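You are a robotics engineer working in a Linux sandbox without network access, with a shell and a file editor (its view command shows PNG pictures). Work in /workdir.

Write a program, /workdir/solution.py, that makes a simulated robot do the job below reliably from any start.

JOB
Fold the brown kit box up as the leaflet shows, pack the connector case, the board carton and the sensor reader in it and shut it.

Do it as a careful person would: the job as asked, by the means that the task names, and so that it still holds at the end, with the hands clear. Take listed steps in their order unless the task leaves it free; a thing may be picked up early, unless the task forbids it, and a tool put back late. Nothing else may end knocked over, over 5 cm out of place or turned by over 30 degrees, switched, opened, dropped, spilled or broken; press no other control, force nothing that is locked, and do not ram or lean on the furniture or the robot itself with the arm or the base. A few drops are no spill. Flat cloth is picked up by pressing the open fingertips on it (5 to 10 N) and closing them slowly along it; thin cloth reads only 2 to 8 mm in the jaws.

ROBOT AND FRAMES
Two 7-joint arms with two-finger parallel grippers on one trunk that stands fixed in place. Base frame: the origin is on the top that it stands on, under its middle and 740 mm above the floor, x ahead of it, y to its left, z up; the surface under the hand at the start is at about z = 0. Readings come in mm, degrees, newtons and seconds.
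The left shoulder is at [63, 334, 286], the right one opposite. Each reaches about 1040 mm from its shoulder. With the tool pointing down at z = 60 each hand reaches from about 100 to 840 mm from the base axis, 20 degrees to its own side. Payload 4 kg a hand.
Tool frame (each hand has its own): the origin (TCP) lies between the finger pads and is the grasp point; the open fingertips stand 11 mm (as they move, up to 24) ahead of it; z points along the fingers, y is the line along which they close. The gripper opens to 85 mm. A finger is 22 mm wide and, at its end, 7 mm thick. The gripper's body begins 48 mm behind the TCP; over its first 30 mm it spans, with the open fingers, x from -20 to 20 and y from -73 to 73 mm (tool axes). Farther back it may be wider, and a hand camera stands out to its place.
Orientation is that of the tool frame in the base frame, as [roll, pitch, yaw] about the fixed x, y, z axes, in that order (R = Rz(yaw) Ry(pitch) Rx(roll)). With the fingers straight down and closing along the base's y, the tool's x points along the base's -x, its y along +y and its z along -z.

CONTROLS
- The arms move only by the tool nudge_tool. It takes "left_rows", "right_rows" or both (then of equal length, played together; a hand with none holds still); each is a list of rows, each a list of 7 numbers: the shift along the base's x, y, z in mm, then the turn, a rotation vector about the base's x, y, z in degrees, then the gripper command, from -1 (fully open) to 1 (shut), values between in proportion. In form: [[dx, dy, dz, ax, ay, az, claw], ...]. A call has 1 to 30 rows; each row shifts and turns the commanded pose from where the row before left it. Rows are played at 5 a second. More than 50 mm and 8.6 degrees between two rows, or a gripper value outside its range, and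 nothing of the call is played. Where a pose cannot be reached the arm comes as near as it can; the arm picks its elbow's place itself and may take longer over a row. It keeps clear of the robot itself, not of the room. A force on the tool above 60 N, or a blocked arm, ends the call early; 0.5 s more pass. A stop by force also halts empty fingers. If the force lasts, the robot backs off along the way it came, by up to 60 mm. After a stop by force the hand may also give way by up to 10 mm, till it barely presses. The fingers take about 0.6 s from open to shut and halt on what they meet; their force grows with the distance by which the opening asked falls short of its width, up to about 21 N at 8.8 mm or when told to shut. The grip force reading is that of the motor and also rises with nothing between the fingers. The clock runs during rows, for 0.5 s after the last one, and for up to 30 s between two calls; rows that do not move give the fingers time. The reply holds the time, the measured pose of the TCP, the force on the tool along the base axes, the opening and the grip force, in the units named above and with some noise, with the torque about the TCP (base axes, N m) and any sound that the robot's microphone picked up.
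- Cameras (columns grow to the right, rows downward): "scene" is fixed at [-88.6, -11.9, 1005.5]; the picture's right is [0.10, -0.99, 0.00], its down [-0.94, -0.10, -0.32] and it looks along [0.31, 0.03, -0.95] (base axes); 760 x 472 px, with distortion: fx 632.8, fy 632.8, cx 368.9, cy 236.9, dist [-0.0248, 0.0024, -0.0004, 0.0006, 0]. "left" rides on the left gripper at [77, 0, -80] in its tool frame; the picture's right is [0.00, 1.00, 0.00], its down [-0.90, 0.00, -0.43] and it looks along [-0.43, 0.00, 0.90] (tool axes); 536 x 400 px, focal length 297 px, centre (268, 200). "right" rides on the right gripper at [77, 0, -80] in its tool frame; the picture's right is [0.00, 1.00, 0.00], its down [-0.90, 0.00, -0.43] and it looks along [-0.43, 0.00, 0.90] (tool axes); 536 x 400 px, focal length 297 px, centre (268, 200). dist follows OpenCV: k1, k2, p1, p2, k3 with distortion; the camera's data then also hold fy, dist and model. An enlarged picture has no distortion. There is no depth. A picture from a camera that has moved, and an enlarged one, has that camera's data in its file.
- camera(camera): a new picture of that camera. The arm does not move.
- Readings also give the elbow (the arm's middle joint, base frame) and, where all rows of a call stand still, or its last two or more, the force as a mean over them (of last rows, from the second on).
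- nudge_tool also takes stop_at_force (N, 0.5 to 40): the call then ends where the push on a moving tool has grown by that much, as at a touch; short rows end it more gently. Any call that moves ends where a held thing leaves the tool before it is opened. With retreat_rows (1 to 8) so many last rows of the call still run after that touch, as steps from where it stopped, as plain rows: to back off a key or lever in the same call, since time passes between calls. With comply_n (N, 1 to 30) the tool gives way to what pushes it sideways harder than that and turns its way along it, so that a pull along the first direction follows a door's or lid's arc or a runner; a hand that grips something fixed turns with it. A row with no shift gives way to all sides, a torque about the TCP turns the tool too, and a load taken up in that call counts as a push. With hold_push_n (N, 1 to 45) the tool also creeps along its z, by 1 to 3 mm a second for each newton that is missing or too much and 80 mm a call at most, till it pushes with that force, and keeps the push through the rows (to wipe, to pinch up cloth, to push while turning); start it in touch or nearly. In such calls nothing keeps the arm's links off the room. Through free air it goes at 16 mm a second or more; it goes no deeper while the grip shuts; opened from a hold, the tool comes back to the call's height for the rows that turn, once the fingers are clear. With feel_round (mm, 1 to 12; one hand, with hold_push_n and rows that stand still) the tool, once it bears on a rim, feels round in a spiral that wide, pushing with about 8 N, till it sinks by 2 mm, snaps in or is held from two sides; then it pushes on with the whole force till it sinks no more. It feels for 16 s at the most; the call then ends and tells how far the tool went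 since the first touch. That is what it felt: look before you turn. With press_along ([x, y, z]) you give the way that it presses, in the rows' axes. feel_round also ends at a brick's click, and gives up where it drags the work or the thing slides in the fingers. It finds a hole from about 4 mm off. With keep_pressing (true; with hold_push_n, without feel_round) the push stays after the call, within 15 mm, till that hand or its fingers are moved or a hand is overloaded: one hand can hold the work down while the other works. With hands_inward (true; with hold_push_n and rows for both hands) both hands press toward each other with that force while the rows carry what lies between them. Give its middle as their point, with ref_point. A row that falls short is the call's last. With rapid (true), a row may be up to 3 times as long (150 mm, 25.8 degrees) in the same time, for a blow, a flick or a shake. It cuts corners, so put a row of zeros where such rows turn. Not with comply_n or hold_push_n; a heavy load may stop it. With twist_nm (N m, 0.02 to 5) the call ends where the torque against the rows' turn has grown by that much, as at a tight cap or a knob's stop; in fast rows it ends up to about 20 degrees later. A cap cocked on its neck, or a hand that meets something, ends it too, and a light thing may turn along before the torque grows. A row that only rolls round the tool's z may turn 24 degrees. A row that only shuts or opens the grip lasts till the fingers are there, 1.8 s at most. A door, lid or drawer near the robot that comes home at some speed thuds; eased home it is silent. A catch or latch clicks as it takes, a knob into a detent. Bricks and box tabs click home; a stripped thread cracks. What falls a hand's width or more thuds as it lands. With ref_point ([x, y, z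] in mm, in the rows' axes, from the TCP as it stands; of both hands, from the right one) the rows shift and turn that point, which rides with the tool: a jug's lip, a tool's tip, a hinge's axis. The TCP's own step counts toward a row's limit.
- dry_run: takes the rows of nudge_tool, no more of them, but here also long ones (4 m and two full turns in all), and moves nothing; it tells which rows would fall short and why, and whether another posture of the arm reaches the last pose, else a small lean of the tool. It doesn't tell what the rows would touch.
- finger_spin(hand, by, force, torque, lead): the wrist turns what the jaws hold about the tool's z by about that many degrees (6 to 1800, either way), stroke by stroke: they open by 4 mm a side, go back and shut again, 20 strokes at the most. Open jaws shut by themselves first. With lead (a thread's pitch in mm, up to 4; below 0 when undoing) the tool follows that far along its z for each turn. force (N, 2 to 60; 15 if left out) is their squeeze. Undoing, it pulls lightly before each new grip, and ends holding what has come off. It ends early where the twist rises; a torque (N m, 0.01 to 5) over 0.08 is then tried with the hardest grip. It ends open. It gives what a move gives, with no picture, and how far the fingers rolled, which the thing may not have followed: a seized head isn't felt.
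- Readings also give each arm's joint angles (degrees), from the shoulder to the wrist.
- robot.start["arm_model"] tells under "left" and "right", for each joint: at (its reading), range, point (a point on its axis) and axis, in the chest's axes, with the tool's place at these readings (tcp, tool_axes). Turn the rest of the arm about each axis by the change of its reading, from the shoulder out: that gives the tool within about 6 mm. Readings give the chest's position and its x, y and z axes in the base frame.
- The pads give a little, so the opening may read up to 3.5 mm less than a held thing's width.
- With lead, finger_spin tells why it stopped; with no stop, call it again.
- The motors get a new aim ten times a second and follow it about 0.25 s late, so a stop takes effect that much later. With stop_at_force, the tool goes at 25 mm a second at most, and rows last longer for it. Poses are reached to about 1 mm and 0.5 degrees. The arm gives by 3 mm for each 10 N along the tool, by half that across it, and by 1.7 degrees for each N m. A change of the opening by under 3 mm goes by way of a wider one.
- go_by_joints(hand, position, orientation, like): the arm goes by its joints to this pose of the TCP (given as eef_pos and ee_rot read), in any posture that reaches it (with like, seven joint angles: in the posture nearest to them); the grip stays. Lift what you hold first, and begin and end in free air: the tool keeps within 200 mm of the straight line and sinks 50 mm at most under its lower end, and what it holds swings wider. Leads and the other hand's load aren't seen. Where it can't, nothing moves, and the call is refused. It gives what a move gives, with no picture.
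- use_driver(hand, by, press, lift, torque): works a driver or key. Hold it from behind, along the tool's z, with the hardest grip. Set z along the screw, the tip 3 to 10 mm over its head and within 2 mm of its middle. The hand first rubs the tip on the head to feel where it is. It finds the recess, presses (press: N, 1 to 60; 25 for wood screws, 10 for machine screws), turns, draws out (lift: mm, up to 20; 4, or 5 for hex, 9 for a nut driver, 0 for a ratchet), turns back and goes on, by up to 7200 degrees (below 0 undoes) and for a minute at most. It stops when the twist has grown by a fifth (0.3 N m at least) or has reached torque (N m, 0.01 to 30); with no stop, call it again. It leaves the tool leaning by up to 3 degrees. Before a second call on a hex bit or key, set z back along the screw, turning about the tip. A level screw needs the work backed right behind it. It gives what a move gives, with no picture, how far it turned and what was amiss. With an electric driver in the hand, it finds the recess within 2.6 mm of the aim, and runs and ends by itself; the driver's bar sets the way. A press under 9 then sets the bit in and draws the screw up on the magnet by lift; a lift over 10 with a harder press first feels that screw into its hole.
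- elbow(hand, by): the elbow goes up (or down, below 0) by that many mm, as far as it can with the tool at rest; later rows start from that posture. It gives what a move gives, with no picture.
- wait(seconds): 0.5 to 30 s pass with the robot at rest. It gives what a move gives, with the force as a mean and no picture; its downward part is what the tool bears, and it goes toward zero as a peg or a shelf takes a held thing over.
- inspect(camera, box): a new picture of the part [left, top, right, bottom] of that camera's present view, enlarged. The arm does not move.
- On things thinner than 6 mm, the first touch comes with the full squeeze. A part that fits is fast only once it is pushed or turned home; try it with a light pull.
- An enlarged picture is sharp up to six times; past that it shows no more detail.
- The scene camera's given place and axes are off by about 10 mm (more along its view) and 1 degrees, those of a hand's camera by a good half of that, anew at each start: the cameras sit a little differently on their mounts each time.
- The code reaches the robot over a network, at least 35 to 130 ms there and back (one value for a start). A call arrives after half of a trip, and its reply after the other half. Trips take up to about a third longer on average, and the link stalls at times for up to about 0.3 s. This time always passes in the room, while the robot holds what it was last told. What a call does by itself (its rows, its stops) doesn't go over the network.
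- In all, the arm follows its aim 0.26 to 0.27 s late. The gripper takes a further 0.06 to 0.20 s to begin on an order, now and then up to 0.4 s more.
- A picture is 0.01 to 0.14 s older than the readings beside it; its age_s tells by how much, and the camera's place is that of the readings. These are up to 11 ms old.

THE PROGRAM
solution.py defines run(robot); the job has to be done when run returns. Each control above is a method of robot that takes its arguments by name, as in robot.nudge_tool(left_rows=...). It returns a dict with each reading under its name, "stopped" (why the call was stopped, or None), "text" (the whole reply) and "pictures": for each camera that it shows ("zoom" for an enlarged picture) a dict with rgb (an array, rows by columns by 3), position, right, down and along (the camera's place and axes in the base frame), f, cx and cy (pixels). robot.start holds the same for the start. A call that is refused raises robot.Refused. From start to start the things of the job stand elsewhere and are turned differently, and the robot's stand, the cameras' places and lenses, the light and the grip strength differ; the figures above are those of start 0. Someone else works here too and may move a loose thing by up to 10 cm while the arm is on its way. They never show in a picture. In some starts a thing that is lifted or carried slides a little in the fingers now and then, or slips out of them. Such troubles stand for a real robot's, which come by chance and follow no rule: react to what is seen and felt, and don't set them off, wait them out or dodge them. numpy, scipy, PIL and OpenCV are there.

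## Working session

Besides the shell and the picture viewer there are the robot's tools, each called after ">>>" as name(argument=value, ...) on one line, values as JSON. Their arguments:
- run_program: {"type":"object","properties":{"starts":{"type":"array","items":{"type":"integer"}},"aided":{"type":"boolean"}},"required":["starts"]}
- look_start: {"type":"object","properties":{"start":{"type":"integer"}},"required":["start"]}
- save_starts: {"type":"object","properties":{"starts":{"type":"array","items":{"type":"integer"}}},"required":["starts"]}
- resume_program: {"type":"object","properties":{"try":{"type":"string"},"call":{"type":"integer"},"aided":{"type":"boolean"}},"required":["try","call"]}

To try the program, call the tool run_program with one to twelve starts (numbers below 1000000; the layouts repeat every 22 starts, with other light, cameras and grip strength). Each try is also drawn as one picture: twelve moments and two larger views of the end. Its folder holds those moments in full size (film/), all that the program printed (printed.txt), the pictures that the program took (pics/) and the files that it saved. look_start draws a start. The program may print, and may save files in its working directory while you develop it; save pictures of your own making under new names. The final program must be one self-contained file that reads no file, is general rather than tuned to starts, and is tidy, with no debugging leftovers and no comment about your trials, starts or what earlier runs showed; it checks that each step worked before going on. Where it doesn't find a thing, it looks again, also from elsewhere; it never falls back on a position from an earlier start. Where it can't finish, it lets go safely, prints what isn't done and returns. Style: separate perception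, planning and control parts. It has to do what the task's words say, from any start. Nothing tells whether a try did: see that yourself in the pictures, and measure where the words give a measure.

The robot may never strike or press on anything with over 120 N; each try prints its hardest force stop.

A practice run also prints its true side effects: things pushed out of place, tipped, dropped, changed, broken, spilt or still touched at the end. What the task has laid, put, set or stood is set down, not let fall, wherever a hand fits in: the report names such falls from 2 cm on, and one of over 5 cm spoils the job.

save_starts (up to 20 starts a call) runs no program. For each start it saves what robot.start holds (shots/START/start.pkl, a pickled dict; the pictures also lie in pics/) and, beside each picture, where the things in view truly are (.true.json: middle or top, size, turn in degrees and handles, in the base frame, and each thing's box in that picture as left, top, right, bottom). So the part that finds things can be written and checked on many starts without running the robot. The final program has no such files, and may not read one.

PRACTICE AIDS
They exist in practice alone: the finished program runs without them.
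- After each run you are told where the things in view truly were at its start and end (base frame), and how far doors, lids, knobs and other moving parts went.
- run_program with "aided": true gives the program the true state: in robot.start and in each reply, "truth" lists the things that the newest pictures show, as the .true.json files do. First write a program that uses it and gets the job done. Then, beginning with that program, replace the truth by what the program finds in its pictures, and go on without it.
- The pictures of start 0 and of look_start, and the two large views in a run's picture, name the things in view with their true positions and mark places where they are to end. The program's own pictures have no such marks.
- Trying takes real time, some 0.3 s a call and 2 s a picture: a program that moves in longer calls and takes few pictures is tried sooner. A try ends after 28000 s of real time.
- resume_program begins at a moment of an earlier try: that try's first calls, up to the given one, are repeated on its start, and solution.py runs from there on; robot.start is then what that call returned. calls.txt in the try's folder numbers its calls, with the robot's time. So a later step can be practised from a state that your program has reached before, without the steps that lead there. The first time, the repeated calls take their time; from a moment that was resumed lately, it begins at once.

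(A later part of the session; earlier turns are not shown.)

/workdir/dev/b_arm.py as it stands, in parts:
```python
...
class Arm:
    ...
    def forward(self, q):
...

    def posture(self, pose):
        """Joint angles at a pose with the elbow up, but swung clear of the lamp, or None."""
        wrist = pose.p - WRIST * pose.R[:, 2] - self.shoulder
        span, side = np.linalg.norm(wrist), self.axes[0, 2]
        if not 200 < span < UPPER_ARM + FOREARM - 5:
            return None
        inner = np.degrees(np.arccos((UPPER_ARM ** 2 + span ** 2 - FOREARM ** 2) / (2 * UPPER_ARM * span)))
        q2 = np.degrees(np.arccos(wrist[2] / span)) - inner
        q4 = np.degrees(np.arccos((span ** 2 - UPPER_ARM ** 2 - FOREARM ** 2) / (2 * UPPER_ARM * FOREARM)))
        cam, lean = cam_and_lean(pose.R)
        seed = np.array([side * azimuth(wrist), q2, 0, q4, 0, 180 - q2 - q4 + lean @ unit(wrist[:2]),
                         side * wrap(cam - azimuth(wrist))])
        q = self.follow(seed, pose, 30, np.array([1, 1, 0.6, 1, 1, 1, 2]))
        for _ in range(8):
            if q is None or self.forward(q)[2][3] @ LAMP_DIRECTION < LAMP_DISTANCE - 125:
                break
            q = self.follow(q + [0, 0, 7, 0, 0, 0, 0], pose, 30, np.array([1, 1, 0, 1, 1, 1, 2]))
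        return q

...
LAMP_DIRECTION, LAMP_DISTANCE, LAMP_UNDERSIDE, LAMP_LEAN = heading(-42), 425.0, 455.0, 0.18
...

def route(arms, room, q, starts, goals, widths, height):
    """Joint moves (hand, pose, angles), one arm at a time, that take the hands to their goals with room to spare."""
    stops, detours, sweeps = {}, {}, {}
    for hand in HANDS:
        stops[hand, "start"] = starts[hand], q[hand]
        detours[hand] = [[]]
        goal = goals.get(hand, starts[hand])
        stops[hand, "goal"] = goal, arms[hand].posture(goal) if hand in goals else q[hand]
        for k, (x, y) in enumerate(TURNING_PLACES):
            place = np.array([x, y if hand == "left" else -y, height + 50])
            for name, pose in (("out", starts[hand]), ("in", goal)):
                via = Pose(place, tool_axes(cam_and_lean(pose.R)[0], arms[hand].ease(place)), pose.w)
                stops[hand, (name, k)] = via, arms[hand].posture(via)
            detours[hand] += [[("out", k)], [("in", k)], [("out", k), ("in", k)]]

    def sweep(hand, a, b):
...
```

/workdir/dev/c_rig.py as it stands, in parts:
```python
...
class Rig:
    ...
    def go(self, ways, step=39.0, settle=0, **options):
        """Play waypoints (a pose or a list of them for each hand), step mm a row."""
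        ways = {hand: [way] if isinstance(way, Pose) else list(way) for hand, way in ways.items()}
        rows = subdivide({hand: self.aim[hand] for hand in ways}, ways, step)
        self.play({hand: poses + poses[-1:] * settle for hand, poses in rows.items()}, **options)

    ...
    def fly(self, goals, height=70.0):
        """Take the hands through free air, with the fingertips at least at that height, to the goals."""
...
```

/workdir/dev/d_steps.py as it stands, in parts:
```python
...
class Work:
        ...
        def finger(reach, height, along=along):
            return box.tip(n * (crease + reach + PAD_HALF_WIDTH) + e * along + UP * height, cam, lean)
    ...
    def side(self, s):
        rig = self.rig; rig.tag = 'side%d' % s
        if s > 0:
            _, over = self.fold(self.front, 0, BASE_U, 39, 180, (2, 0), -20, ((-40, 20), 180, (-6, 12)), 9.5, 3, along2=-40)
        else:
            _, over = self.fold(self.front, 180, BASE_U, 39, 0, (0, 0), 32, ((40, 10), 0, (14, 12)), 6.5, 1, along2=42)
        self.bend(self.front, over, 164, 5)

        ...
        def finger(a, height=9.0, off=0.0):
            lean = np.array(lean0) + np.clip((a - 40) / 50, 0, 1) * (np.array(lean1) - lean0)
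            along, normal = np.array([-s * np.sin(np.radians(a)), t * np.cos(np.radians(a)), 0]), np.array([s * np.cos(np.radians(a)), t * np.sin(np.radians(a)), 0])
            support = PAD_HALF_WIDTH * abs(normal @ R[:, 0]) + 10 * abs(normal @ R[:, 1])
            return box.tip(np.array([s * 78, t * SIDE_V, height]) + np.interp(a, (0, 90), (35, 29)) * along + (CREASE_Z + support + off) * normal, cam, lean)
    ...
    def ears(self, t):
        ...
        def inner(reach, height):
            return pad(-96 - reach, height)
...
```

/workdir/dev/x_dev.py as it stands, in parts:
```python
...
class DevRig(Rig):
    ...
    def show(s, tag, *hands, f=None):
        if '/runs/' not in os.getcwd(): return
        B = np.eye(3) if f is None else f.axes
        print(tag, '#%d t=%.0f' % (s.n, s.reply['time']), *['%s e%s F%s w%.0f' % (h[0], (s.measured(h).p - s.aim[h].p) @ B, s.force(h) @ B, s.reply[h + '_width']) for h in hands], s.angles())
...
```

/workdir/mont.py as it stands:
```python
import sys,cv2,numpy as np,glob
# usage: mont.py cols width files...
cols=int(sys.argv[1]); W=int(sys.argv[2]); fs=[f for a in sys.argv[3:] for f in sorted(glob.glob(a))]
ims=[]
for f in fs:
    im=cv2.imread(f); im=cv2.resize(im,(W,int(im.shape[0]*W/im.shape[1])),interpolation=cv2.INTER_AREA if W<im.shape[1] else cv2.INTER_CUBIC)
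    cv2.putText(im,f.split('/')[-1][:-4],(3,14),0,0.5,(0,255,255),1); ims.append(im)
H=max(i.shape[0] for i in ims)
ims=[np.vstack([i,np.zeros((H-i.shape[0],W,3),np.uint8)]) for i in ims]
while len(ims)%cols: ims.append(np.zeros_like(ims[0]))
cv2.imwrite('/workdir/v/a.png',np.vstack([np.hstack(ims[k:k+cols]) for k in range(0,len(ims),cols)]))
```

```bash
cd /workdir && cat dev/c_rig.py dev/x_dev.py dev/d_steps.py dev/e5.py; cat mk.sh last.sh fake.py
```

```text
# --------------------------------------------------------------------------
# Control
# --------------------------------------------------------------------------

def between(a, b, t):
    return Pose(a.p + t * (b.p - a.p), turn(t * turn_vector(b.R @ a.R.T)) @ a.R, a.w + t * (b.w - a.w))


def subdivide(starts, ways, step, max_turn=8.0):
    """One pose a row for each hand; the hands reach their n-th waypoints together."""
    rows = {hand: [] for hand in ways}
    last = dict(starts)
    for i in range(max(len(way) for way in ways.values())):
        goal = {hand: way[min(i, len(way) - 1)] for hand, way in ways.items()}
        size = max(max(np.linalg.norm(goal[h].p - last[h].p) / step,
                       np.linalg.norm(turn_vector(goal[h].R @ last[h].R.T)) / max_turn) for h in ways)
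        count = max(1, int(np.ceil(size - 1e-6)))
        for hand in ways:
            rows[hand] += [between(last[hand], goal[hand], (k + 1) / count) for k in range(count)]
        last.update(goal)
    return rows


Forecast = namedtuple("Forecast", "slack clearance q")


class Rig:
    """Moves the hands along waypoints and keeps track of what they were last told."""

    def __init__(self, robot):
        self.robot, self.reply = robot, robot.start
        chest = np.array(robot.start["chest position"], float)
        self.arms = {hand: Arm(self.arm_model(hand), chest) for hand in HANDS}
        self.room = Room()
        self.aim = {hand: self.measured(hand) for hand in HANDS}

    def arm_model(self, hand):
        return self.robot.start["arm_model"][hand]

    def measured(self, hand):
        R = Rotation.from_euler("xyz", self.reply[hand + "_ee_rot"], degrees=True).as_matrix()
        width = float(np.clip(self.reply[hand + "_width"], 0, FULL_OPENING))
        return Pose(np.array(self.reply[hand + "_eef_pos"], float), R, width)

    def force(self, hand):
        return np.array(self.reply[hand + "_ft_force"], float)

    def joints(self):
        return {hand: np.array(self.reply[hand + "_joint angles"], float) for hand in HANDS}

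    def call(self, name, **arguments):
        reply = getattr(self.robot, name)(**arguments)
        if "left_eef_pos" in reply:
            self.reply = reply
        return reply

    def trim(self, *hands):
        """Count the next rows from where the hands truly are, which makes up for the arms' sag."""
        for hand in hands:
            self.aim[hand] = self.measured(hand)._replace(w=self.aim[hand].w)

    def forecast(self, rows, q=None, widths=None):
        """Least joint slack and clearance along rows of poses, and the joint angles at their end."""
        q = dict(q or self.joints())
        widths = widths or {hand: self.aim[hand].w for hand in HANDS}
        bodies = {hand: self.arms[hand].spheres(q[hand], widths[hand]) for hand in HANDS}
        slack = clearance = np.inf
        for i in range(len(next(iter(rows.values())))):
            for hand, poses in rows.items():
                arm = self.arms[hand]
                q[hand] = arm.follow(q[hand], poses[i])
                if q[hand] is None:
                    return Forecast(-np.inf, -np.inf, None)
                bodies[hand] = arm.spheres(q[hand], poses[i].w)
                slack = min(slack, arm.slack(q[hand]))
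                clearance = min(clearance, own_clearance(self.arms, self.room, hand, bodies[hand]))
            clearance = min(clearance, gap(bodies["left"], bodies["right"]))
        return Forecast(slack, clearance, q)

    def go(self, ways, step=39.0, settle=0, **options):
        """Play waypoints (a pose or a list of them for each hand), step mm a row."""
        ways = {hand: [way] if isinstance(way, Pose) else list(way) for hand, way in ways.items()}
        rows = subdivide({hand: self.aim[hand] for hand in ways}, ways, step)
        self.play({hand: poses + poses[-1:] * settle for hand, poses in rows.items()}, **options)

    def play(self, rows, **options):
        count = len(next(iter(rows.values())))
        for first in range(0, count, 30):
            steps = {}
            for hand, poses in rows.items():
                poses = [self.aim[hand]] + poses[first:first + 30]
                steps[hand + "_rows"] = [
                    [*map(float, b.p - a.p), *map(float, turn_vector(b.R @ a.R.T)),
                     float(np.clip(1 - 2 * b.w / FULL_OPENING, -1, 1))] for a, b in zip(poses, poses[1:])]
            reply = self.call("nudge_tool", **steps, **options)
            self.aim.update({hand: poses[first:first + 30][-1] for hand, poses in rows.items()})
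            if reply["stopped"] or "out of reach" in reply["text"]:
                self.trim(*HANDS)
                raise Fault(reply["stopped"] or "a pose was out of reach")

    def swing(self, hand, pose, q):
        """Move one arm by its joints."""
        self.call("go_by_joints", hand=hand, position=[float(a) for a in pose.p], like=[float(a) for a in q],
                  orientation=[float(a) for a in Rotation.from_matrix(pose.R).as_euler("xyz", degrees=True)])
        self.aim[hand] = pose._replace(w=self.aim[hand].w)
        if self.reply["stopped"]:
            self.trim(hand)
            raise Fault(self.reply["stopped"])

    def fly(self, goals, height=70.0):
        """Take the hands through free air, with the fingertips at least at that height, to the goals."""
        def aloft(pose):
            return raised(pose, max(0.0, height + 24 - pose.p[2]))
        above = {hand: aloft(goal) for hand, goal in goals.items()}
        postures = {hand: self.arms[hand].posture(pose) for hand, pose in above.items()}
        if any(q is None for q in postures.values()):
            raise Fault("a pose is out of reach")
        rows = subdivide(self.aim, {hand: [aloft(self.aim[hand]), above[hand], goals[hand]] for hand in goals}, 39.0)
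        slack, clearance, q = self.forecast(rows)
        if slack > 2 and clearance > 5 and all(np.abs(q[h] - postures[h])[[0, 2]].max() < 10 for h in goals):
            return self.play(rows)
        if any(self.aim[hand].p[2] < height + 22 for hand in goals):
            self.go({hand: aloft(self.aim[hand]) for hand in goals})
        widths = {hand: max(self.aim[hand].w, goals.get(hand, self.aim[hand]).w) for hand in HANDS}
        for hand, pose, q in route(self.arms, self.room, self.joints(), self.aim, above, widths, height):
            self.swing(hand, pose, q)
        self.go(goals)


# ---- dev only ----
import os, sys, time, pickle
np.set_printoptions(precision=1, suppress=True, linewidth=200)
_log = open('log.txt', 'w') if '/runs/' in os.getcwd() else sys.stdout
_print = print
def print(*a, **k): _print(*a, **k, file=_log); _log.flush()
T0 = time.time(); REAL = '/runs/' in os.getcwd(); START = int(os.getcwd().split('start')[-1].split('_')[0]) % 22 if REAL else int(sys.argv[1])
VERBOSE = False; HIDE = set()
I = lambda a: ' '.join('%d' % round(x) for x in a)
class DevRig(Rig):
    def __init__(s, robot):
        super().__init__(robot); s.truth = {}; s.n = 0; s.note(robot.start); s.tag = ''; s.quiet = 4 if REAL else 12
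        for h in HANDS:
            if s.force(h)[2] > 15: s.aim[h] = raised(s.aim[h], -s.force(h)[2] / 2.55)
            if s.aim[h].w < 3: s.aim[h] = s.aim[h]._replace(w=0.0)
    def arm_model(s, hand):
        m = s.robot.start.get('arm_model') or pickle.load(open('/workdir/shots/6/start.pkl', 'rb'))['arm_model']
        return m[hand]
    def note(s, r):
        for t in r.get('truth', []) or []: s.truth[t['name'].replace('brown kit box ', '')] = dict(t, n=s.n)
    def call(s, name, **k):
        r = super().call(name, **k); s.n += 1; s.note(r)
        known = ('time', 'left_', 'right_', 'chest', 'stops so far', 'right joints', 'left joints', 'hardest')
        extra = [l for l in r['text'].split('\n') if l and not l.startswith(known)]
        if extra and name not in ('inspect', 'camera'): print('  #%d' % s.n, [e[:170].split('; the commanded')[0] for e in extra])
        return r
    def play(s, rows, **o):
        f = s.forecast(rows)
        if f.clearance < s.quiet or f.slack < 4:
            print('  !%s #%d clear %.0f slack %.0f' % (s.tag, s.n + 1, f.clearance, f.slack), *([] if f.q is None else ['| %s %s' % (h[0], I(f.q[h])) for h in rows]), s.why(rows))
        if (f.clearance < -8 or f.slack < -3) and '/runs/' in os.getcwd(): raise Fault('forecast')
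        super().play(rows, **o)
    def swing(s, h, pose, q):
        t = s.reply['time']; super().swing(h, pose, q)
        d = np.abs(s.joints()[h] - q).max()
        if d > 5 or not REAL or VERBOSE: print('  swing', s.tag, h[0], I(pose.p), '|', I(q), '| dq %.0f dt %.1f' % (d, s.reply['time'] - t))
    def why(s, rows):
        q = s.joints(); B = {h: s.arms[h].spheres(q[h], s.aim[h].w) for h in HANDS}; worst = (1e9,)
        def g(n, a, b, i):
            d = np.linalg.norm(a[:, None, :3] - b[None, :, :3], axis=2) - a[:, 3:] - b[:, 3]; k = np.unravel_index(d.argmin(), d.shape)
            return (round(d.min()), n, 'row%d' % i, int(k[0]), int(k[1]))
        for i in range(len(next(iter(rows.values())))):
            for h, P in rows.items():
                q[h] = s.arms[h].follow(q[h], P[i])
                if q[h] is None: return 'noik %s row%d' % (h, i)
                B[h] = s.arms[h].spheres(q[h], P[i].w)
                worst = min(worst, g(h + '-post', B[h], s.room.post, i), g(h + '-col', B[h][:-13], s.arms[h].column, i), g(h + '-ocol', B[h], s.arms[other(h)].column, i), (round(s.room.clearance(B[h])) + .5, h + '-leaf/lamp', 'row%d' % i))
            worst = min(worst, g('l-r', B['left'], B['right'], i))
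        return ' '.join(map(str, worst[1:]))
    def pic(s, cam, box=None):
        r = s.call('camera', camera=cam) if box is None else s.call('inspect', camera=cam, box=[int(b) for b in box])
        return next(iter(r['pictures'].values()), None)
    def frame(s, mirror):
        b = s.truth['brown kit box']; c = np.array(b['centre'], float); a = b['yaw'] + 90
        if 'lid' in s.truth and 'back wall' in s.truth and s.truth['back wall']['n'] == s.n:
            d = np.array(s.truth['back wall']['pivot']) - c
            if d @ heading(a) < 0: a += 180
        return Frame(c, a, mirror)
    def angles(s):
        b = s.truth['brown kit box']
        return ' '.join('%s=%d%s' % (''.join(w[0] for w in n.split()), round(t['now']), '' if t['n'] == s.n else '?') for n, t in sorted(s.truth.items()) if 'now' in t and abs(t['now']) > 2 and t['n'] == s.n and ''.join(w[0] for w in n.split()) not in HIDE) + ' | %s y%d t%d' % (I(b['centre']), b['yaw'], b['tilt'])
    def show(s, tag, *hands, f=None):
        if '/runs/' not in os.getcwd(): return
        B = np.eye(3) if f is None else f.axes
        print(tag, '#%d t=%.0f' % (s.n, s.reply['time']), *['%s e%s F%s w%.0f' % (h[0], (s.measured(h).p - s.aim[h].p) @ B, s.force(h) @ B, s.reply[h + '_width']) for h in hands], s.angles())
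    def leaf(s):
        import json
        t = [t for t in json.load(open('/workdir/shots/%d/pics/000_scene.true.json' % START))['things'] if t['name'] == 'box leaflet'][0]; away = heading(t['yaw'] + 90)
        s.room.leaflet = (np.array([*t['centre'][:2], 0.]) - 96.5 * away, away)


BASE_U, BASE_V, SIDE_V = 76.5, 56.6, 53.3
CARD, CREASE_Z = 3.0, 1.5


def polar(radius, degrees):
    return radius * np.cos(np.radians(degrees)), radius * np.sin(np.radians(degrees))


class Work:
    def __init__(self, rig, mirror):
        self.rig, self.mirror = rig, mirror
        self.front, self.lid = ("right", "left") if mirror > 0 else ("left", "right")

    def locate(self):
        self.box = self.rig.frame(self.mirror)
        return self.box

    def clamp_carry(self, goal):
        rig, box = self.rig, self.locate()
        grips = {self.front: (1, 0, (0, 0)), self.lid: (-1, 0, (0, -14))}

        def poses(frame, reach, height):
            found = {}
            for hand, (s, cam, _) in grips.items():
                point = (s * (102 + PAD_HALF_WIDTH + reach), 157, height)
                lean = rig.arms[hand].ease(frame.world(point)) @ frame.axes[:2, :2]
                found[hand] = frame.tip(point, cam, (s * min(s * lean[0], 2), lean[1]))
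            return found
        rig.room.lamp = 500; rig.fly(poses(box, 8, 40), 110); rig.room.lamp = LAMP_DISTANCE
        rig.go(poses(box, 8, 8))
        rig.go(poses(box, 8, 0.5), 3, 1); rig.show('down', *HANDS, f=box)
        rig.go(poses(box, -4, 0.5), 3, 1); rig.show('clamp', *HANDS, f=box)
        path = []
        foot, away = rig.room.leaflet
        for t in np.linspace(0, 1, 11)[1:]:
            frame = Frame(box.centre + t * (goal.centre - box.centre), box.v_azimuth + t * wrap(goal.v_azimuth - box.v_azimuth), self.mirror)
            over = ((frame.world([[55, 228.5, 0], [-55, 228.5, 0], [125, 170, 0], [-125, 170, 0]]) - foot) @ away).max() + 10
            path.append(poses(Frame(frame.centre - max(over, 0) * away, frame.v_azimuth, self.mirror), -4, 1.0))
        rig.go({hand: [p[hand] for p in path] for hand in HANDS}, 15, 1); rig.show('carried', *HANDS, f=goal)
        rig.go(poses(goal, 6, 1.0), 4)
        rig.go(poses(goal, 8, 50))

    def hold_pose(self, at, cam, lean, height):
        return self.box.tip((*at, height), cam, lean)

    def press(self, hand, force):
        missing = force - self.rig.force(hand)[2]
        if missing > 4 and REAL:
            self.rig.go({hand: raised(self.rig.aim[hand], -min(missing / 2.2, 6))}, 4)

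    def lift_off(self, *hands, by=45):
        rig = self.rig
        rig.go({hand: [raised(rig.aim[hand], 9), raised(rig.aim[hand], by)] for hand in hands}, 20)

    def raise_edge(self, hand, finger, length, preload, sink, to=60):
        first = [finger(polar(length, a)[0] - preload, 1 - sink + polar(0.9 * length, a)[1]) for a in range(5, 30, 5)]
        top = polar(0.9 * length, 25)[1]
        self.rig.go({hand: first + [finger(length + 2, top - 6), finger(length + 3, 0.5 - sink / 2)]}, 6); self.rig.show('first', hand, f=self.box)
        start = polar(length, 13)[1] + sink / 2
        self.rig.go({hand: [finger(polar(length, a)[0] - preload * np.interp(a, (13, 60), (0.9, 0.35)), polar(length, a)[1] - start)
                            for a in [13, *range(20, to + 1, 8)]]}, 6)

    def fold(self, folder, out, crease, length, cam, lean, along, hold, preload, sink, along2=None, lift_to=60, relax=0.05):
        """Lift a flat panel by its edge and bend it over; out: azimuth from crease to edge."""
        rig, box, holder = self.rig, self.locate(), other(folder)
        n, e = heading(out), heading(out + 90)

        def finger(reach, height, along=along):
            return box.tip(n * (crease + reach + PAD_HALF_WIDTH) + e * along + UP * height, cam, lean)
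        rig.fly({holder: self.hold_pose(*hold, 50), folder: finger(length + 7, 50)})
        rig.go({holder: self.hold_pose(*hold, 9), folder: finger(length + 7, 6)}, 20)
        rig.trim(*HANDS)
        rig.go({holder: self.hold_pose(*hold, -10), folder: finger(length + 7, -min(sink, 2))}, 5, 1); rig.show('down', holder, folder, f=box)
        self.press(holder, 28)
        rig.go({folder: finger(length - preload, -sink)}, 4, 1); rig.show('edge', holder, folder, f=box)
        if REAL and -rig.force(folder) @ box.axes @ n > -preload * 0.6: raise Fault('no edge')
        self.raise_edge(folder, finger, length, preload, sink); rig.show('lifted', folder, f=box)
        if REAL and -rig.force(folder) @ box.axes @ n > -0.8: raise Fault('slipped')
        radius = 0.76 * length
        along2 = along if along2 is None else along2

        def over(a):
            reach, height = polar(radius, a)
            return finger(reach + CREASE_Z * np.sin(np.radians(a)), height + CREASE_Z * (1 - np.cos(np.radians(a))),
                          np.interp(a, (60, 100), (along, along2)))
        return finger, over

    def bend(self, folder, over, angle, dwell, back_to=65):
        rig = self.rig
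        rig.go({folder: [over(a) for a in np.linspace(70, angle, 7)]}, 6); rig.show('over', folder, f=self.box)
        target = rig.aim[folder].p[2]
        for _ in range(3):
            high = rig.measured(folder).p[2] - target
            if high < 1 or rig.force(folder)[2] > 35: break
            rig.go({folder: raised(rig.aim[folder], -min(1.3 * high, 7))}, 4); rig.show('over', folder, f=self.box)
        rig.go({folder: [rig.aim[folder]] * dwell + [over(a) for a in np.linspace(angle, back_to, 6)[1:]]}, 12)
        self.lift_off(*HANDS); rig.show('rest')

    def side(self, s):
        rig = self.rig; rig.tag = 'side%d' % s
        if s > 0:
            _, over = self.fold(self.front, 0, BASE_U, 39, 180, (2, 0), -20, ((-40, 20), 180, (-6, 12)), 9.5, 3, along2=-40)
        else:
            _, over = self.fold(self.front, 180, BASE_U, 39, 0, (0, 0), 32, ((40, 10), 0, (14, 12)), 6.5, 1, along2=42)
        self.bend(self.front, over, 164, 5)

    def ear(self, hand, s, t, cam, lean0, lean1, angle=155):
        rig, box = self.rig, self.box; rig.tag = 'ear%d%d' % (s, t)
        R = tool_axes(cam)

        def finger(a, height=9.0, off=0.0):
            lean = np.array(lean0) + np.clip((a - 40) / 50, 0, 1) * (np.array(lean1) - lean0)
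            along, normal = np.array([-s * np.sin(np.radians(a)), t * np.cos(np.radians(a)), 0]), np.array([s * np.cos(np.radians(a)), t * np.sin(np.radians(a)), 0])
            support = PAD_HALF_WIDTH * abs(normal @ R[:, 0]) + 10 * abs(normal @ R[:, 1])
            return box.tip(np.array([s * 78, t * SIDE_V, height]) + np.interp(a, (0, 90), (35, 29)) * along + (CREASE_Z + support + off) * normal, cam, lean)
        rig.fly({hand: finger(-15, 55, 18)}, 58)
        rig.go({hand: finger(-15, 9, 18)}, 25); rig.trim(hand)
        rig.go({hand: [finger(a) for a in np.linspace(-15, 40, 5)]}, 8); rig.show('ear', hand, f=box)
        rig.go({hand: [finger(a) for a in np.linspace(40, angle, 8)[1:]]}, 8, 3); rig.show('ear', hand, f=box)
        rig.go({hand: [finger(angle - 25), finger(95), finger(60, 10), finger(60, 58)]}, 18); rig.show('rest')

    def ears(self, t):
        rig, box = self.rig, self.locate()
        hand = self.front if t < 0 else self.lid
        hold = ((0, 120), 0, (8, 0)) if t < 0 else ((0, -105), -90, (10, -2))
        rig.fly({other(hand): self.hold_pose(*hold, 50), hand: box.tip((-112, t * 88, 60), 0, (-12, 9) if t < 0 else (-7, -1))})
        rig.go({other(hand): self.hold_pose(*hold, 9)})
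        rig.go({other(hand): self.hold_pose(*hold, -7)}, 4)
        self.ear(hand, -1, t, 0, *(((-12, 9), (7, 3)) if t < 0 else ((-7, -1), (6, 0))))
        self.ear(hand, 1, t, 90 * t, (7, 0), (-6, 0))
        self.lift_off(other(hand))

    def front_wall(self):
        rig, box, hand, holder = self.rig, self.locate(), self.front, self.lid
        rig.tag = 'front'
        hold = ((-3, 20), 90, (10, 31))

        def pad(v, z, lean=(9.0, -5.0), w=54.0):
            return box.tip((0, v, z), 0, lean, w, (0, -1))

        def inner(reach, height):
            return pad(-96 - reach, height)
        rig.fly({holder: self.hold_pose(*hold, 50), hand: inner(52, 50)})
        rig.go({holder: self.hold_pose(*hold, 9), hand: inner(52, 6)}, 20)
        rig.trim(*HANDS)
        rig.go({holder: self.hold_pose(*hold, -10), hand: inner(50, -0.5)}, 5, 1); rig.show('down', holder, hand, f=box)
        self.press(holder, 28)
        rig.go({hand: inner(42.5 - 4.5, -0.5)}, 4, 1); rig.show('edge', hand, f=box)
        self.raise_edge(hand, inner, 42.5, 4.5, 0.5); rig.show('lifted', hand, f=box)

        def over(a):
            reach, height = polar(np.interp(a, (60, 160), (33, 27)), a)
            return inner(reach + CREASE_Z * np.sin(np.radians(a)), height + CREASE_Z * (1 - np.cos(np.radians(a))))
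        rig.go({hand: [over(a) for a in (75, 90, 105, 120)]}, 6); rig.show('over', hand, f=box)
        rig.go({hand: [over(a) for a in (135, 150, 168)]}, 6, 5); rig.show('flat', hand, f=box)
        rig.go({hand: [over(a) for a in (140, 110, 80)] + [pad(-112, 24), pad(-110, 2)]}, 12); rig.show('roof', hand, f=box)

    def roll(self):
        rig, box, hand, holder = self.rig, self.locate(), self.front, self.lid
        rig.tag = 'roll'

        def jaws(v, z, w=54, lean=5.0):
            """v: the outer pad's face"""
            return box.tip((0, v, z), 0, (9, -lean), w, (0, -1))

        def pad(reach, z):
            return jaws(-BASE_V - reach, z)

        def wall(a):
            reach, height = polar(33, a)
            return jaws(-BASE_V - reach - CREASE_Z, height - 1, 54, np.interp(a, (60, 90), (8, 21)))
        rig.go({hand: [pad(50, 0), pad(41 - 5, -0.5)]}, 4, 1); rig.show('edge', holder, hand, f=box)
        self.raise_edge(hand, pad, 41, 5, 0.5); rig.show('lifted', hand, f=box)
        rig.go({hand: [wall(a) for a in (70, 80, 90, 98)]}, 6, 1); rig.show('wall', holder, hand, f=box); rig.pic(hand)
        for ways in ([(-54, 32, 30, 23)], [(-55, 28, 30, 14), (-56, 25, 26, 7)],
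                     [(-56.5, 21, 21, 3), (-56.5, 17, 16, 0)], [(-56.5, 15, 10, 0)], [(-53, 15, 0, 0)], [(-53, 9, 0, 0)]):
            try:
                rig.go({hand: [jaws(*way) for way in ways]}, 5, 2)
            except Fault as e: print(e)
            rig.show('shut', holder, hand, f=box)
            if ways[-1][1] in (32, 17, 9): rig.pic(hand)
            if abs(rig.force(hand)[2]) > 25 and ways[-1][1] > 10: raise Fault('jam')
        rig.go({hand: box.tip((0, -53, 15), 0, (9, 0), 40)}, 5, 3); rig.show('open', hand, f=box)
        self.lift_off(*HANDS, by=70); rig.show('rest')

def run(robot):
    g = DevRig(robot); g.leaf(); w = Work(g, 1)
    goal = Frame((232, -30 if REAL else float(os.environ.get("Y", -30))), 90, 1)
    if REAL: g.room.lamp = 490
    if not REAL:
        g.tag = 'carry'; w.clamp_carry(goal); g.show('moved'); robot.put(goal)
    g.pic('scene')
    try:
        print('----')
        w.side(1); w.side(-1); w.ears(-1); w.ears(1); HIDE.update(['lbe','rbe']); w.front_wall()
        w.roll(); g.pic('left'); g.pic('right')
    except Fault as e:
        import traceback; print('FAULT', e, [(f.name, f.lineno) for f in traceback.extract_tb(e.__traceback__)][1:4], {h: I(g.aim[h].p) for h in HANDS})
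    print('real', time.time() - T0)
#!/bin/bash
cd /workdir/dev; cat "$@" > ../solution.py; python3 -c "import ast;ast.parse(open('/workdir/solution.py').read())"
#!/bin/bash
cd /workdir; d=$(ls -d runs/* | tail -1); echo $d; cut -c1-${2:-200} $d/log.txt; ls $d/pics/*.png >/dev/null 2>&1 && python3 mont.py ${1:-3} 480 $(ls $d/pics/*.png | tail -n +2 | tail -6); date
"""kinematic dry run: python3 fake.py START [func]"""
import sys,pickle,json,numpy as np
from scipy.spatial.transform import Rotation
G={}; exec(compile(open('/workdir/solution.py').read(),'solution.py','exec'),G)
class Fake:
    class Refused(Exception): pass
    def __init__(s,n):
        st=pickle.load(open(f'/workdir/shots/{n}/start.pkl','rb')); s.T={}
        for c in('scene','left','right'):
            for t in json.load(open(f'/workdir/shots/{n}/pics/000_{c}.true.json'))['things']: s.T[t['name']]=t
        s.arms={h:G['Arm'](st['arm_model'][h],np.array(st['chest position'])) for h in G['HANDS']}
        s.q={h:np.array(st[h+'_joint angles']) for h in s.arms}; s.t=0; s.fake=True
        s.cmd={h:G['Pose'](*s.arms[h].forward(s.q[h])[:2],85.) for h in s.arms}
        s.start=dict(st,truth=list(s.T.values()))
    def reply(s):
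        r={'time':s.t,'stopped':None,'text':'','pictures':{},'truth':list(s.T.values())}
        for h,c in s.cmd.items():
            r.update({h+'_eef_pos':c.p,h+'_ee_rot':Rotation.from_matrix(c.R).as_euler('xyz',degrees=True),h+'_width':c.w,h+'_ft_force':[0,0,0],h+'_joint angles':s.q[h]})
        return r
    def nudge_tool(s,left_rows=None,right_rows=None,**k):
        for h,rows in(('left',left_rows),('right',right_rows)):
            for r in rows or []:
                assert np.linalg.norm(r[:3])<=50 and np.linalg.norm(r[3:6])<=8.6
                c=s.cmd[h]; s.cmd[h]=G['Pose'](c.p+r[:3],G['turn'](r[3:6])@c.R,(1-r[6])*42.5)
                q=s.arms[h].follow(s.q[h],s.cmd[h],40)
                if q is not None: s.q[h]=q
        s.t+=0.65+0.2*len(left_rows or right_rows); return s.reply()
    def go_by_joints(s,hand,position,orientation,like):
        s.q[hand]=np.array(like); s.cmd[hand]=G['Pose'](np.array(position),Rotation.from_euler('xyz',orientation,degrees=True).as_matrix(),s.cmd[hand].w); s.t+=3; return s.reply()
    def camera(s,**k): return s.reply()
    inspect=wait=camera
    def put(s,f):
        b=s.T['brown kit box']; b['centre']=[*f.centre[:2],2]; b['yaw']=f.v_azimuth-90; s.T.pop('brown kit box lid',None)
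if __name__=='__main__':
    r=Fake(int(sys.argv[1])); G[sys.argv[2] if len(sys.argv)>2 else 'run'](r); print('sim time',round(r.t))
```

```bash
cd /workdir && python3 fake.py 6 2>&1 | tail -30
```

```text
  !carry #7 clear 11 slack 6 | l 92 35 26 138 -33 26 -37 | r 47 51 -20 86 22 46 -75 right-leaf/lamp row11
----
  swing side1 l 190 -5 94 | 72 21 2 133 3 12 107 | dq 0 dt 3.0
  swing side1 r 366 -50 94 | 41 32 0 108 -2 42 140 | dq 0 dt 3.0
  !side1 #16 clear 9 slack 8 | l 72 35 3 137 3 -5 107 | r 41 40 -1 111 -2 30 140 left-post row3 3 6
  !side1 #22 clear 10 slack 9 | l 72 27 3 135 3 5 107 | r 44 29 0 113 -2 39 138 left-post row0 3 6
  swing side-1 l 270 140 120 | 42 15 0 131 0 33 138 | dq 0 dt 3.0
  swing side-1 r 98 -62 94 | 82 18 0 136 0 26 -81 | dq 0 dt 3.0
  swing side-1 l 278 -15 94 | 39 32 -7 112 -23 40 -26 | dq 0 dt 3.0
  !side-1 #28 clear 9 slack 6 | l 37 40 -9 114 -25 30 -22 | r 82 30 0 139 0 10 -81 right-post row2 9 6
  !side-1 #29 clear 9 slack 6 | l 37 43 -10 115 -26 27 -21 | r 82 32 0 139 0 9 -81 right-post row0 9 6
  !ear-1-1 #40 clear 10 slack 6 | r 101 32 10 139 19 20 -110 right-post row1 23 13
  swing ear1-1 r 236 -136 94 | 42 21 4 132 -16 35 -114 | dq 0 dt 3.0
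  swing ear1-1 l 117 58 94 | 89 19 4 134 13 27 -97 | dq 0 dt 3.0
  !ear-11 #57 clear 6 slack 9 | l 92 31 6 136 15 14 -101 left-post row1 2 6
  !ear-11 #58 clear 10 slack 8 | l 82 31 6 137 18 13 -95 left-post row0 2 6
  swing ear11 l 353 49 82 | 39 34 -1 107 -5 44 -126 | dq 0 dt 3.0
  swing front l 270 140 120 | 42 15 0 131 0 33 -132 | dq 0 dt 3.0
  swing front l 233 2 94 | 2 39 -49 136 -31 4 -99 | dq 0 dt 3.0
  swing front r 235 -153 94 | 36 19 4 136 -20 31 -15 | dq 0 dt 3.0
  !front #73 clear 0 slack 6 | l 4 52 -47 137 -28 -9 -96 | r 31 32 -4 139 -28 16 -7 right-leaf/lamp row2
  !front #74 clear -3 slack 6 | l 4 56 -47 137 -26 -13 -95 | r 30 33 -5 139 -29 14 -6 right-leaf/lamp row3
  !front #75 clear 0 slack 6 | r 33 33 -4 138 -29 15 -8 right-leaf/lamp row0
  !front #76 clear 1 slack 6 | r 32 33 -4 139 -29 15 -7 right-leaf/lamp row9
  !front #77 clear 4 slack 7 | r 40 28 1 135 -27 23 -14 right-leaf/lamp row0
  !roll #84 clear -62 slack 7 | r 14 32 -27 138 -47 11 10 right-leaf/lamp row3
  !roll #86 clear -93 slack 5 | r 5 34 -34 140 -48 8 15 right-leaf/lamp row2
  !roll #88 clear -41 slack 7 | r 46 29 3 131 -32 24 -14 right-leaf/lamp row0
real 4.709933280944824
sim time 182
```

```bash
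cd /workdir && sed -i 's/return box.tip((0, v, z), 0, (9, -lean), w, (0, -1))/return box.tip((0, v, z), 0, (9 + max(0, lean - 8) * float(os.environ.get("K", 0.5)), -lean), w, (0, -1))/' dev/d_steps.py && ./mk.sh a_geom.py b_arm.py c_rig.py x_dev.py d_steps.py e5.py && for k in 0.3 0.5 0.8; do K=$k python3 fake.py 6 2>&1 | grep roll; echo; done
```

```text
  !roll #84 clear -57 slack 10 | r 15 33 -22 135 -45 19 9 right-leaf/lamp row3
  !roll #86 clear -82 slack 8 | r 8 34 -26 137 -46 18 15 right-leaf/lamp row2
  !roll #88 clear -42 slack 10 | r 45 30 1 131 -30 24 -16 right-leaf/lamp row0

  !roll #84 clear -57 slack 12 | r 16 33 -19 133 -43 23 8 right-leaf/lamp row3
  !roll #86 clear -78 slack 11 | r 10 35 -22 134 -44 23 14 right-leaf/lamp row2
  !roll #88 clear -43 slack 11 | r 44 30 0 131 -30 24 -16 right-leaf/lamp row0

  !roll #84 clear -58 slack 13 | r 17 35 -16 130 -41 29 8 right-leaf/lamp row3
  !roll #86 clear -78 slack 15 | r 11 36 -18 130 -42 30 12 right-leaf/lamp row2
  !roll #88 clear -45 slack 13 | r 44 30 0 131 -29 24 -16 right-leaf/lamp row0
```

```bash
cd /workdir && python3 - <<'E'
import re
p='dev/b_arm.py'; s=open(p).read()
s=s.replace('''    def posture(self, pose):
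        """Joint angles at a pose with the elbow up, but swung clear of the lamp, or None."""''','''    def posture(self, pose, spare=0.0):
        """Joint angles at a pose with the elbow up, but swung clear of the lamp (by spare mm more), or None."""''')
s=s.replace("for _ in range(8):\n            if q is None or self.forward(q)[2][3] @ LAMP_DIRECTION < LAMP_DISTANCE - 125:","for _ in range(12):\n            if q is None or self.forward(q)[2][3] @ LAMP_DIRECTION < LAMP_DISTANCE - 125 - spare:")
s=s.replace("def route(arms, room, q, starts, goals, widths, height):","def route(arms, room, q, starts, goals, widths, height, spare):")
s=s.replace('''goal, arms[hand].posture(goal) if hand''','''goal, arms[hand].posture(goal, spare) if hand''')
open(p,'w').write(s)
p='dev/c_rig.py'; s=open(p).read()
s=s.replace("def fly(self, goals, height=70.0):","def fly(self, goals, height=70.0, spare=0.0):")
s=s.replace("self.arms[hand].posture(pose) for","self.arms[hand].posture(pose, spare) for")
s=s.replace("above, widths, height):","above, widths, height, spare):")
open(p,'w').write(s)
p='dev/d_steps.py'; s=open(p).read()
s=s.replace("hand: inner(52, 50)})","hand: inner(52, 50)}, spare=float(os.environ.get('S', 70)))")
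s=s.replace('float(os.environ.get("K", 0.5))','0.3')
open(p,'w').write(s)
E
./mk.sh a_geom.py b_arm.py c_rig.py x_dev.py d_steps.py e5.py && for k in 50 90 120; do S=$k python3 fake.py 6 2>&1 | grep -E "roll|front"; echo; done
```

```text
  swing front l 270 140 120 | 42 15 0 131 0 33 -132 | dq 0 dt 3.0
  swing front l 233 2 94 | 2 39 -49 136 -31 4 -99 | dq 0 dt 3.0
  swing front r 235 -153 94 | 59 20 32 137 -34 36 1 | dq 0 dt 3.0

  swing front l 270 140 120 | 42 15 0 131 0 33 -132 | dq 0 dt 3.0
  swing front l 233 2 94 | 2 39 -49 136 -31 4 -99 | dq 0 dt 3.0
  swing front r 235 -153 94 | 74 25 53 137 -43 43 14 | dq 0 dt 3.0

  swing front l 270 140 120 | 42 15 0 131 0 33 -132 | dq 0 dt 3.0
  swing front l 233 2 94 | 2 39 -49 136 -31 4 -99 | dq 0 dt 3.0
  swing front r 235 -153 94 | 78 28 60 138 -47 46 18 | dq 0 dt 3.0
```

```bash
cd /workdir && sed -i "s/spare=float(os.environ.get('S', 70))/spare=50/" dev/d_steps.py && ./mk.sh a_geom.py b_arm.py c_rig.py x_dev.py d_steps.py e5.py
```

```text
(no output)
```

>>> resume_program(try="018_start6", call=8, aided=true)

```text
start 6: the program ran to its end; ended at 123 s after 37 calls; force stops 1, the hardest at 60 N; side effects: kit box back is still touched; kit box lid is still touched; kit box left front ear is still touched; picture: runs/031_start6/film.png
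truly, at the start (base frame, mm): brown kit box middle [146.0, 22.0, 2.0], turned -80.0 degrees; connector case middle [3.0, 176.0, 9.0], turned -16.0 degrees; brown kit box inside top [147.0, 22.0, 3.0], turned -80.0 degrees; board carton middle [238.0, 309.0, 9.0], turned 127.0 degrees; sensor reader middle [267.0, -304.0, 9.0], turned -68.0 degrees; box leaflet middle [483.0, -78.0, 133.0], turned -97.0 degrees; brown kit box right lid wing middle [308.0, -38.0, 2.0], turned to 0.0 degrees (shut 90.0, open 0.0); brown kit box lid flap middle [357.0, 57.0, 2.0], turned to 0.0 degrees (shut 90.0, open 0.0); brown kit box lid middle [291.0, 46.0, 2.0], turned to -0.0 degrees (shut 90.0, open 0.0); brown kit box right back ear middle [236.0, -60.0, 2.0], turned to 0.0 degrees (shut 90.0, open 0.0); brown kit box back wall middle [221.0, 35.0, 2.0], turned to -0.0 degrees (shut 90.0, open 0.0); brown kit box left lid wing middle [279.0, 132.0, 2.0], turned to 0.0 degrees (shut 90.0, open 0.0); brown kit box right side middle [162.0, -73.0, 2.0], turned to 0.0 degrees (shut 90.0, open 0.0); hub hood middle [245.0, 725.0, 40.0], turned -90.0 degrees; brown kit box left back ear middle [204.0, 129.0, 2.0], turned to 0.0 degrees (shut 90.0, open 0.0)
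truly, at the end (base frame, mm): brown kit box middle [245.0, -10.0, 2.0], turned 2.0 degrees; connector case middle [3.0, 176.0, 9.0], turned -16.0 degrees; brown kit box inside top [245.0, -8.0, 3.0], turned 2.0 degrees; board carton middle [238.0, 309.0, 9.0], turned 127.0 degrees; sensor reader middle [267.0, -304.0, 9.0], turned -68.0 degrees; brown kit box left front ear middle [194.0, -71.0, 22.0], turned to 74.4 degrees (shut 90.0, open 0.0); brown kit box back wall middle [243.0, 66.0, 2.0], turned to 0.4 degrees (shut 90.0, open 0.0); brown kit box lid middle [241.0, 137.0, 2.0], turned to 0.0 degrees (shut 90.0, open 0.0); brown kit box front wall middle [247.0, -86.0, 3.0], turned to -0.1 degrees (shut 90.0, open 0.0); brown kit box wall top middle [248.0, -109.0, 3.0], turned to 0.9 degrees (shut 90.0, open 0.0); brown kit box left side middle [169.0, -12.0, 22.0], turned to 90.4 degrees (shut 90.0, open 0.0); brown kit box inner wall middle [249.0, -132.0, 4.0], turned to 1.2 degrees (shut 90.0, open 0.0); brown kit box left back ear middle [153.0, 58.0, 21.0], turned to -39.5 degrees (shut 90.0, open 0.0); brown kit box right back ear middle [335.0, 63.0, 20.0], turned to -39.3 degrees (shut 90.0, open 0.0); brown kit box left lid wing middle [155.0, 137.0, 2.0], turned to 0.7 degrees (shut 90.0, open 0.0); brown kit box right lid wing middle [327.0, 142.0, 2.0], turned to 0.9 degrees (shut 90.0, open 0.0)
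truly, parts that move: brown kit box right lid wing turns from 90 (shut) to 0 (open) degrees: 0 at the start, 0 to 0.9 on the way, 0.9 at the end; brown kit box lid flap turns from 90 (shut) to 0 (open) degrees: 0 at the start, 0 to 1.1 on the way, 1.1 at the end; brown kit box lid turns from 90 (shut) to 0 (open) degrees: -0 at the start, -0.1 to 0.2 on the way, 0 at the end; brown kit box right back ear turns from 90 (shut) to 0 (open) degrees: 0 at the start, -77.7 to 0.2 on the way, -39.3 at the end; brown kit box back wall turns from 90 (shut) to 0 (open) degrees: -0 at the start, -0.1 to 0.5 on the way, 0.4 at the end; brown kit box left lid wing turns from 90 (shut) to 0 (open) degrees: 0 at the start, 0 to 0.7 on the way, 0.7 at the end; brown kit box right side turns from 90 (shut) to 0 (open) degrees: 0 at the start, 0 to 160.5 on the way, 87.5 at the end; brown kit box left back ear turns from 90 (shut) to 0 (open) degrees: 0 at the start, -78.3 to 0.3 on the way, -39.5 at the end
```

```bash
cd /workdir && ./last.sh
```

```text
runs/031_start6
----
down #7 t=47 l e[ 0.6  0.4 10.8] F[ 1.4  6.1 29.8] w0 r e[-0.  -0.8  1.9] F[-2.2 -0.5  5.2] w0  | 233 -31 2 y0 t0
edge #8 t=49 l e[ 0.5  0.4 10.8] F[ 2.   5.8 29.7] w0 r e[ 8.7 -0.7  2.7] F[ 9.2 -1.9  4.1] w0  | 233 -31 2 y0 t0
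first #9 t=53 r e[0.2 0.3 0.7] F[1.1 0.7 1.9] w0 rs=5 | 233 -31 1 y0 t0
lifted #10 t=55 r e[ 2.  -0.5  0. ] F[4.1 0.  1.6] w0 rs=62 | 232 -31 1 y0 t0
over #11 t=59 r e[4.4 0.  7.7] F[ 5.7 -3.9 17.4] w0 rbe=-16 rfe=-16 rs=143 | 232 -31 1 y0 t0
over #12 t=60 r e[ 3.2  0.4 11.8] F[ 3.7 -4.5 25.6] w0 rbe=-36 rfe=-36 rs=150 | 232 -31 1 y0 t0
over #13 t=61 r e[ 0.5  0.7 13. ] F[-0.3 -3.9 31. ] w0 rbe=-78 rfe=-73 rs=160 | 232 -31 1 y0 t0
rest #15 t=66 rbe=-39 rfe=-38 rs=88 | 232 -31 2 y0 t0
down #22 t=94 l e[ 0.3 -0.5 11.2] F[-2.   4.8 24.7] w0 r e[ 0.  -0.4  1.1] F[ 0.  -0.8  1.2] w0 rbe=-39 rfe=-38 rs=88 | 232 -31 2 y0 t0
edge #23 t=96 l e[ 0.8 -0.6 10.9] F[-1.6  4.7 24.6] w0 r e[-4.9 -1.1  0.8] F[-13.2  -0.3   1.5] w0 rbe=-39 rfe=-38 rs=88 | 233 -32 2 y0 t0
first #24 t=99 r e[-0.1 -0.   0.5] F[ 0.1 -1.3  0. ] w0 ls=4 rbe=-39 rfe=-38 rs=88 | 234 -33 1 y1 t0
lifted #25 t=101 r e[-6.3 -1.4  2.6] F[-12.3  -0.1   6.6] w0 ls=47 rbe=-39 rfe=-38 rs=88 | 235 -34 1 y1 t0
over #26 t=105 r e[-3.   0.7  7.7] F[-4.1 -0.8 18. ] w0 lbe=-15 lfe=-15 ls=143 rbe=-39 rfe=-37 rs=88 | 235 -34 1 y1 t0
over #27 t=106 r e[-1.1  0.7 11.7] F[-3.2 -3.3 27.7] w0 lbe=-37 lfe=-37 ls=150 rbe=-39 rfe=-37 rs=88 | 235 -34 1 y1 t0
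over #28 t=107 r e[ 0.6  1.3 12.9] F[ 0.2 -4.7 31.9] w0 lbe=-78 lfe=-75 ls=161 rbe=-39 rfe=-37 rs=88 | 235 -34 1 y1 t0
rest #30 t=111 lbe=-40 lfe=-38 ls=88 rbe=-39 rfe=-37 rs=88 | 235 -34 2 y1 t0
  !ear-1-1 #36 clear 22 slack 3 | r 92 31 14 142 24 16 -102 right-post row0 23 13
ear #36 t=120 r e[ 0.2  0.5 -1.1] F[-0.5 -1.2 -0.6] w0 lbe=-40 lfe=34 ls=88 rbe=-39 | 235 -34 2 y1 t0
  !ear-1-1 #37 clear 42 slack 4 | r 46 34 -18 129 13 25 -72 l-r row11 15 9
  #37 ['stopped in row 12 (left hand): the force on the tool passed its limit at 60 N (the readings are from after the stop)']
FAULT stopped in row 12 (left hand): the force on the tool passed its limit at 60 N (the readings are from after the stop); the commanded pose is now the measured one [('ears', 633), ('ear', 623), ('g
real 171.010324716568
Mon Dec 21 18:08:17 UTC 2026Traceback (most recent call last):
  File "/workdir/mont.py", line 8, in <module>
    H=max(i.shape[0] for i in ims)
ValueError: max() iterable argument is empty
```

View /workdir/runs/031_start6/film.png

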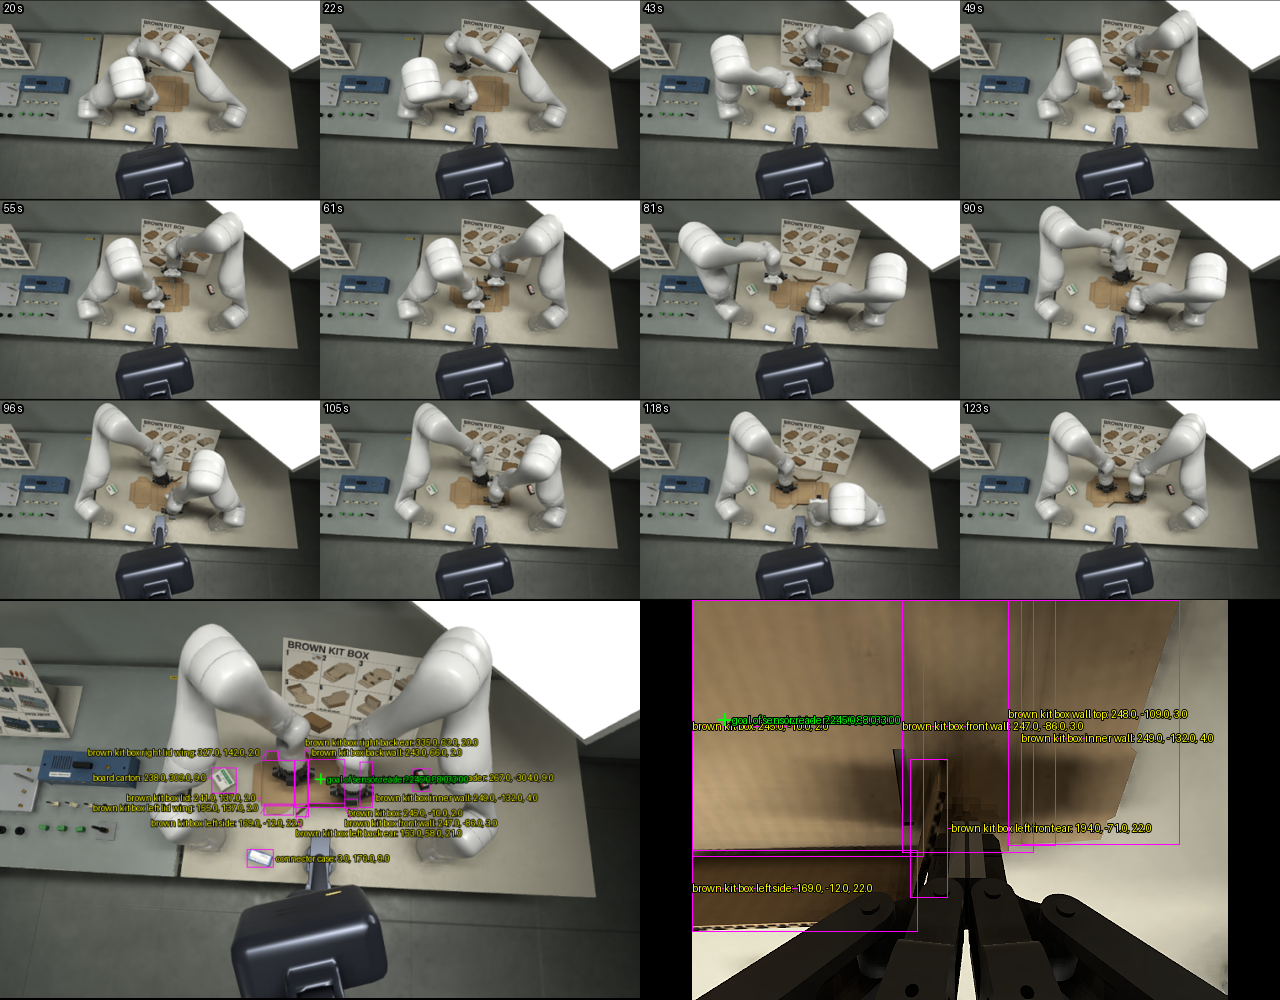

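```bash
cd /workdir && tail -8 runs/031_start6/calls.txt | cut -c1-300; ls runs/031_start6 runs/031_start6/film
```

```text
38 111.0 s nudge_tool
39 112.8 s nudge_tool
40 113.9 s nudge_tool
41 115.4 s nudge_tool
42 116.6 s nudge_tool
43 117.9 s nudge_tool
44 120.2 s nudge_tool
45 123.3 s nudge_tool
runs/031_start6:
calls.txt
film
film.png
log.txt
pics
printed.txt
solution.py

runs/031_start6/film:
00_20s.png
01_22s.png
02_43s.png
03_49s.png
04_55s.png
05_61s.png
06_81s.png
07_90s.png
08_96s.png
09_105s.png
10_118s.png
11_123s.png
```

```bash
cd /workdir && python3 - <<'E'
p='dev/d_steps.py'; s=open(p).read()
s=s.replace("def finger(a, height=9.0, off=0.0):\n            lean = np.array(lean0) + np.clip((a - 40) / 50, 0, 1)","def finger(a, height=None, off=0.0):\n            height = np.interp(a, (40, 100, 140), (7, 11, 9)) if height is None else height\n            lean = np.array(lean0) + np.clip((a - 100) / 40, 0, 1)")
s=s.replace("finger(-15, 55, 18)","finger(-35, 55, 16)").replace("finger(-15, 9, 18)","finger(-35, 7, 16)")
s=s.replace("np.linspace(-15, 40, 5)]}, 8); rig.show('ear', hand, f=box)\n        rig.go({hand: [finger(a) for a in np.linspace(40, angle, 8)[1:]]}, 8, 3);","np.linspace(-35, 70, 9)]}, 9); rig.show('ear', hand, f=box)\n        rig.go({hand: [finger(a) for a in np.linspace(70, angle, 8)[1:]]}, 8, 3, stop_at_force=15);")
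s=s.replace("rig.go({hand: [finger(angle - 25), finger(95), finger(60, 10), finger(60, 58)]}, 18)","rig.go({hand: [finger(angle - 25, 9), finger(95, 9), finger(60, 9), finger(60, 58)]}, 18)")
open(p,'w').write(s)
p='dev/e5.py'; s=open(p).read()
s=s.replace("w.side(1); w.side(-1); w.ears(-1)","if not REAL: w.side(1); w.side(-1)\n        w.ears(-1)")
open(p,'w').write(s)
E
./mk.sh a_geom.py b_arm.py c_rig.py x_dev.py d_steps.py e5.py && python3 fake.py 6 2>&1 | grep -E "ear[-1]|FAULT"
```

```text
  swing ear-1-1 r 103 -90 82 | 98 24 5 134 18 34 -109 | dq 0 dt 3.0
  !ear-1-1 #40 clear -1 slack 11 | r 98 24 5 134 18 33 -109 right-post row0 23 15
  !ear-1-1 #41 clear -4 slack 9 | r 99 33 7 136 20 23 -113 right-post row1 23 13
  !ear-1-1 #42 clear 4 slack 4 | r 87 32 10 138 26 19 -104 right-post row0 23 13
  !ear1-1 #46 clear 9 slack 32 | r 44 39 13 113 -21 36 -106 right-leaf/lamp row1
  swing ear1-1 r 236 -136 94 | 42 21 4 132 -16 35 -114 | dq 0 dt 3.0
  swing ear1-1 l 117 58 94 | 89 19 4 134 13 27 -97 | dq 0 dt 3.0
  !ear-11 #58 clear -7 slack 12 | l 93 32 6 133 15 16 -102 left-post row1 2 6
  !ear-11 #59 clear -1 slack 7 | l 78 31 5 134 19 15 -92 left-post row0 2 6
  swing ear11 l 359 34 82 | 40 36 -1 104 -5 46 -128 | dq 0 dt 3.0
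```

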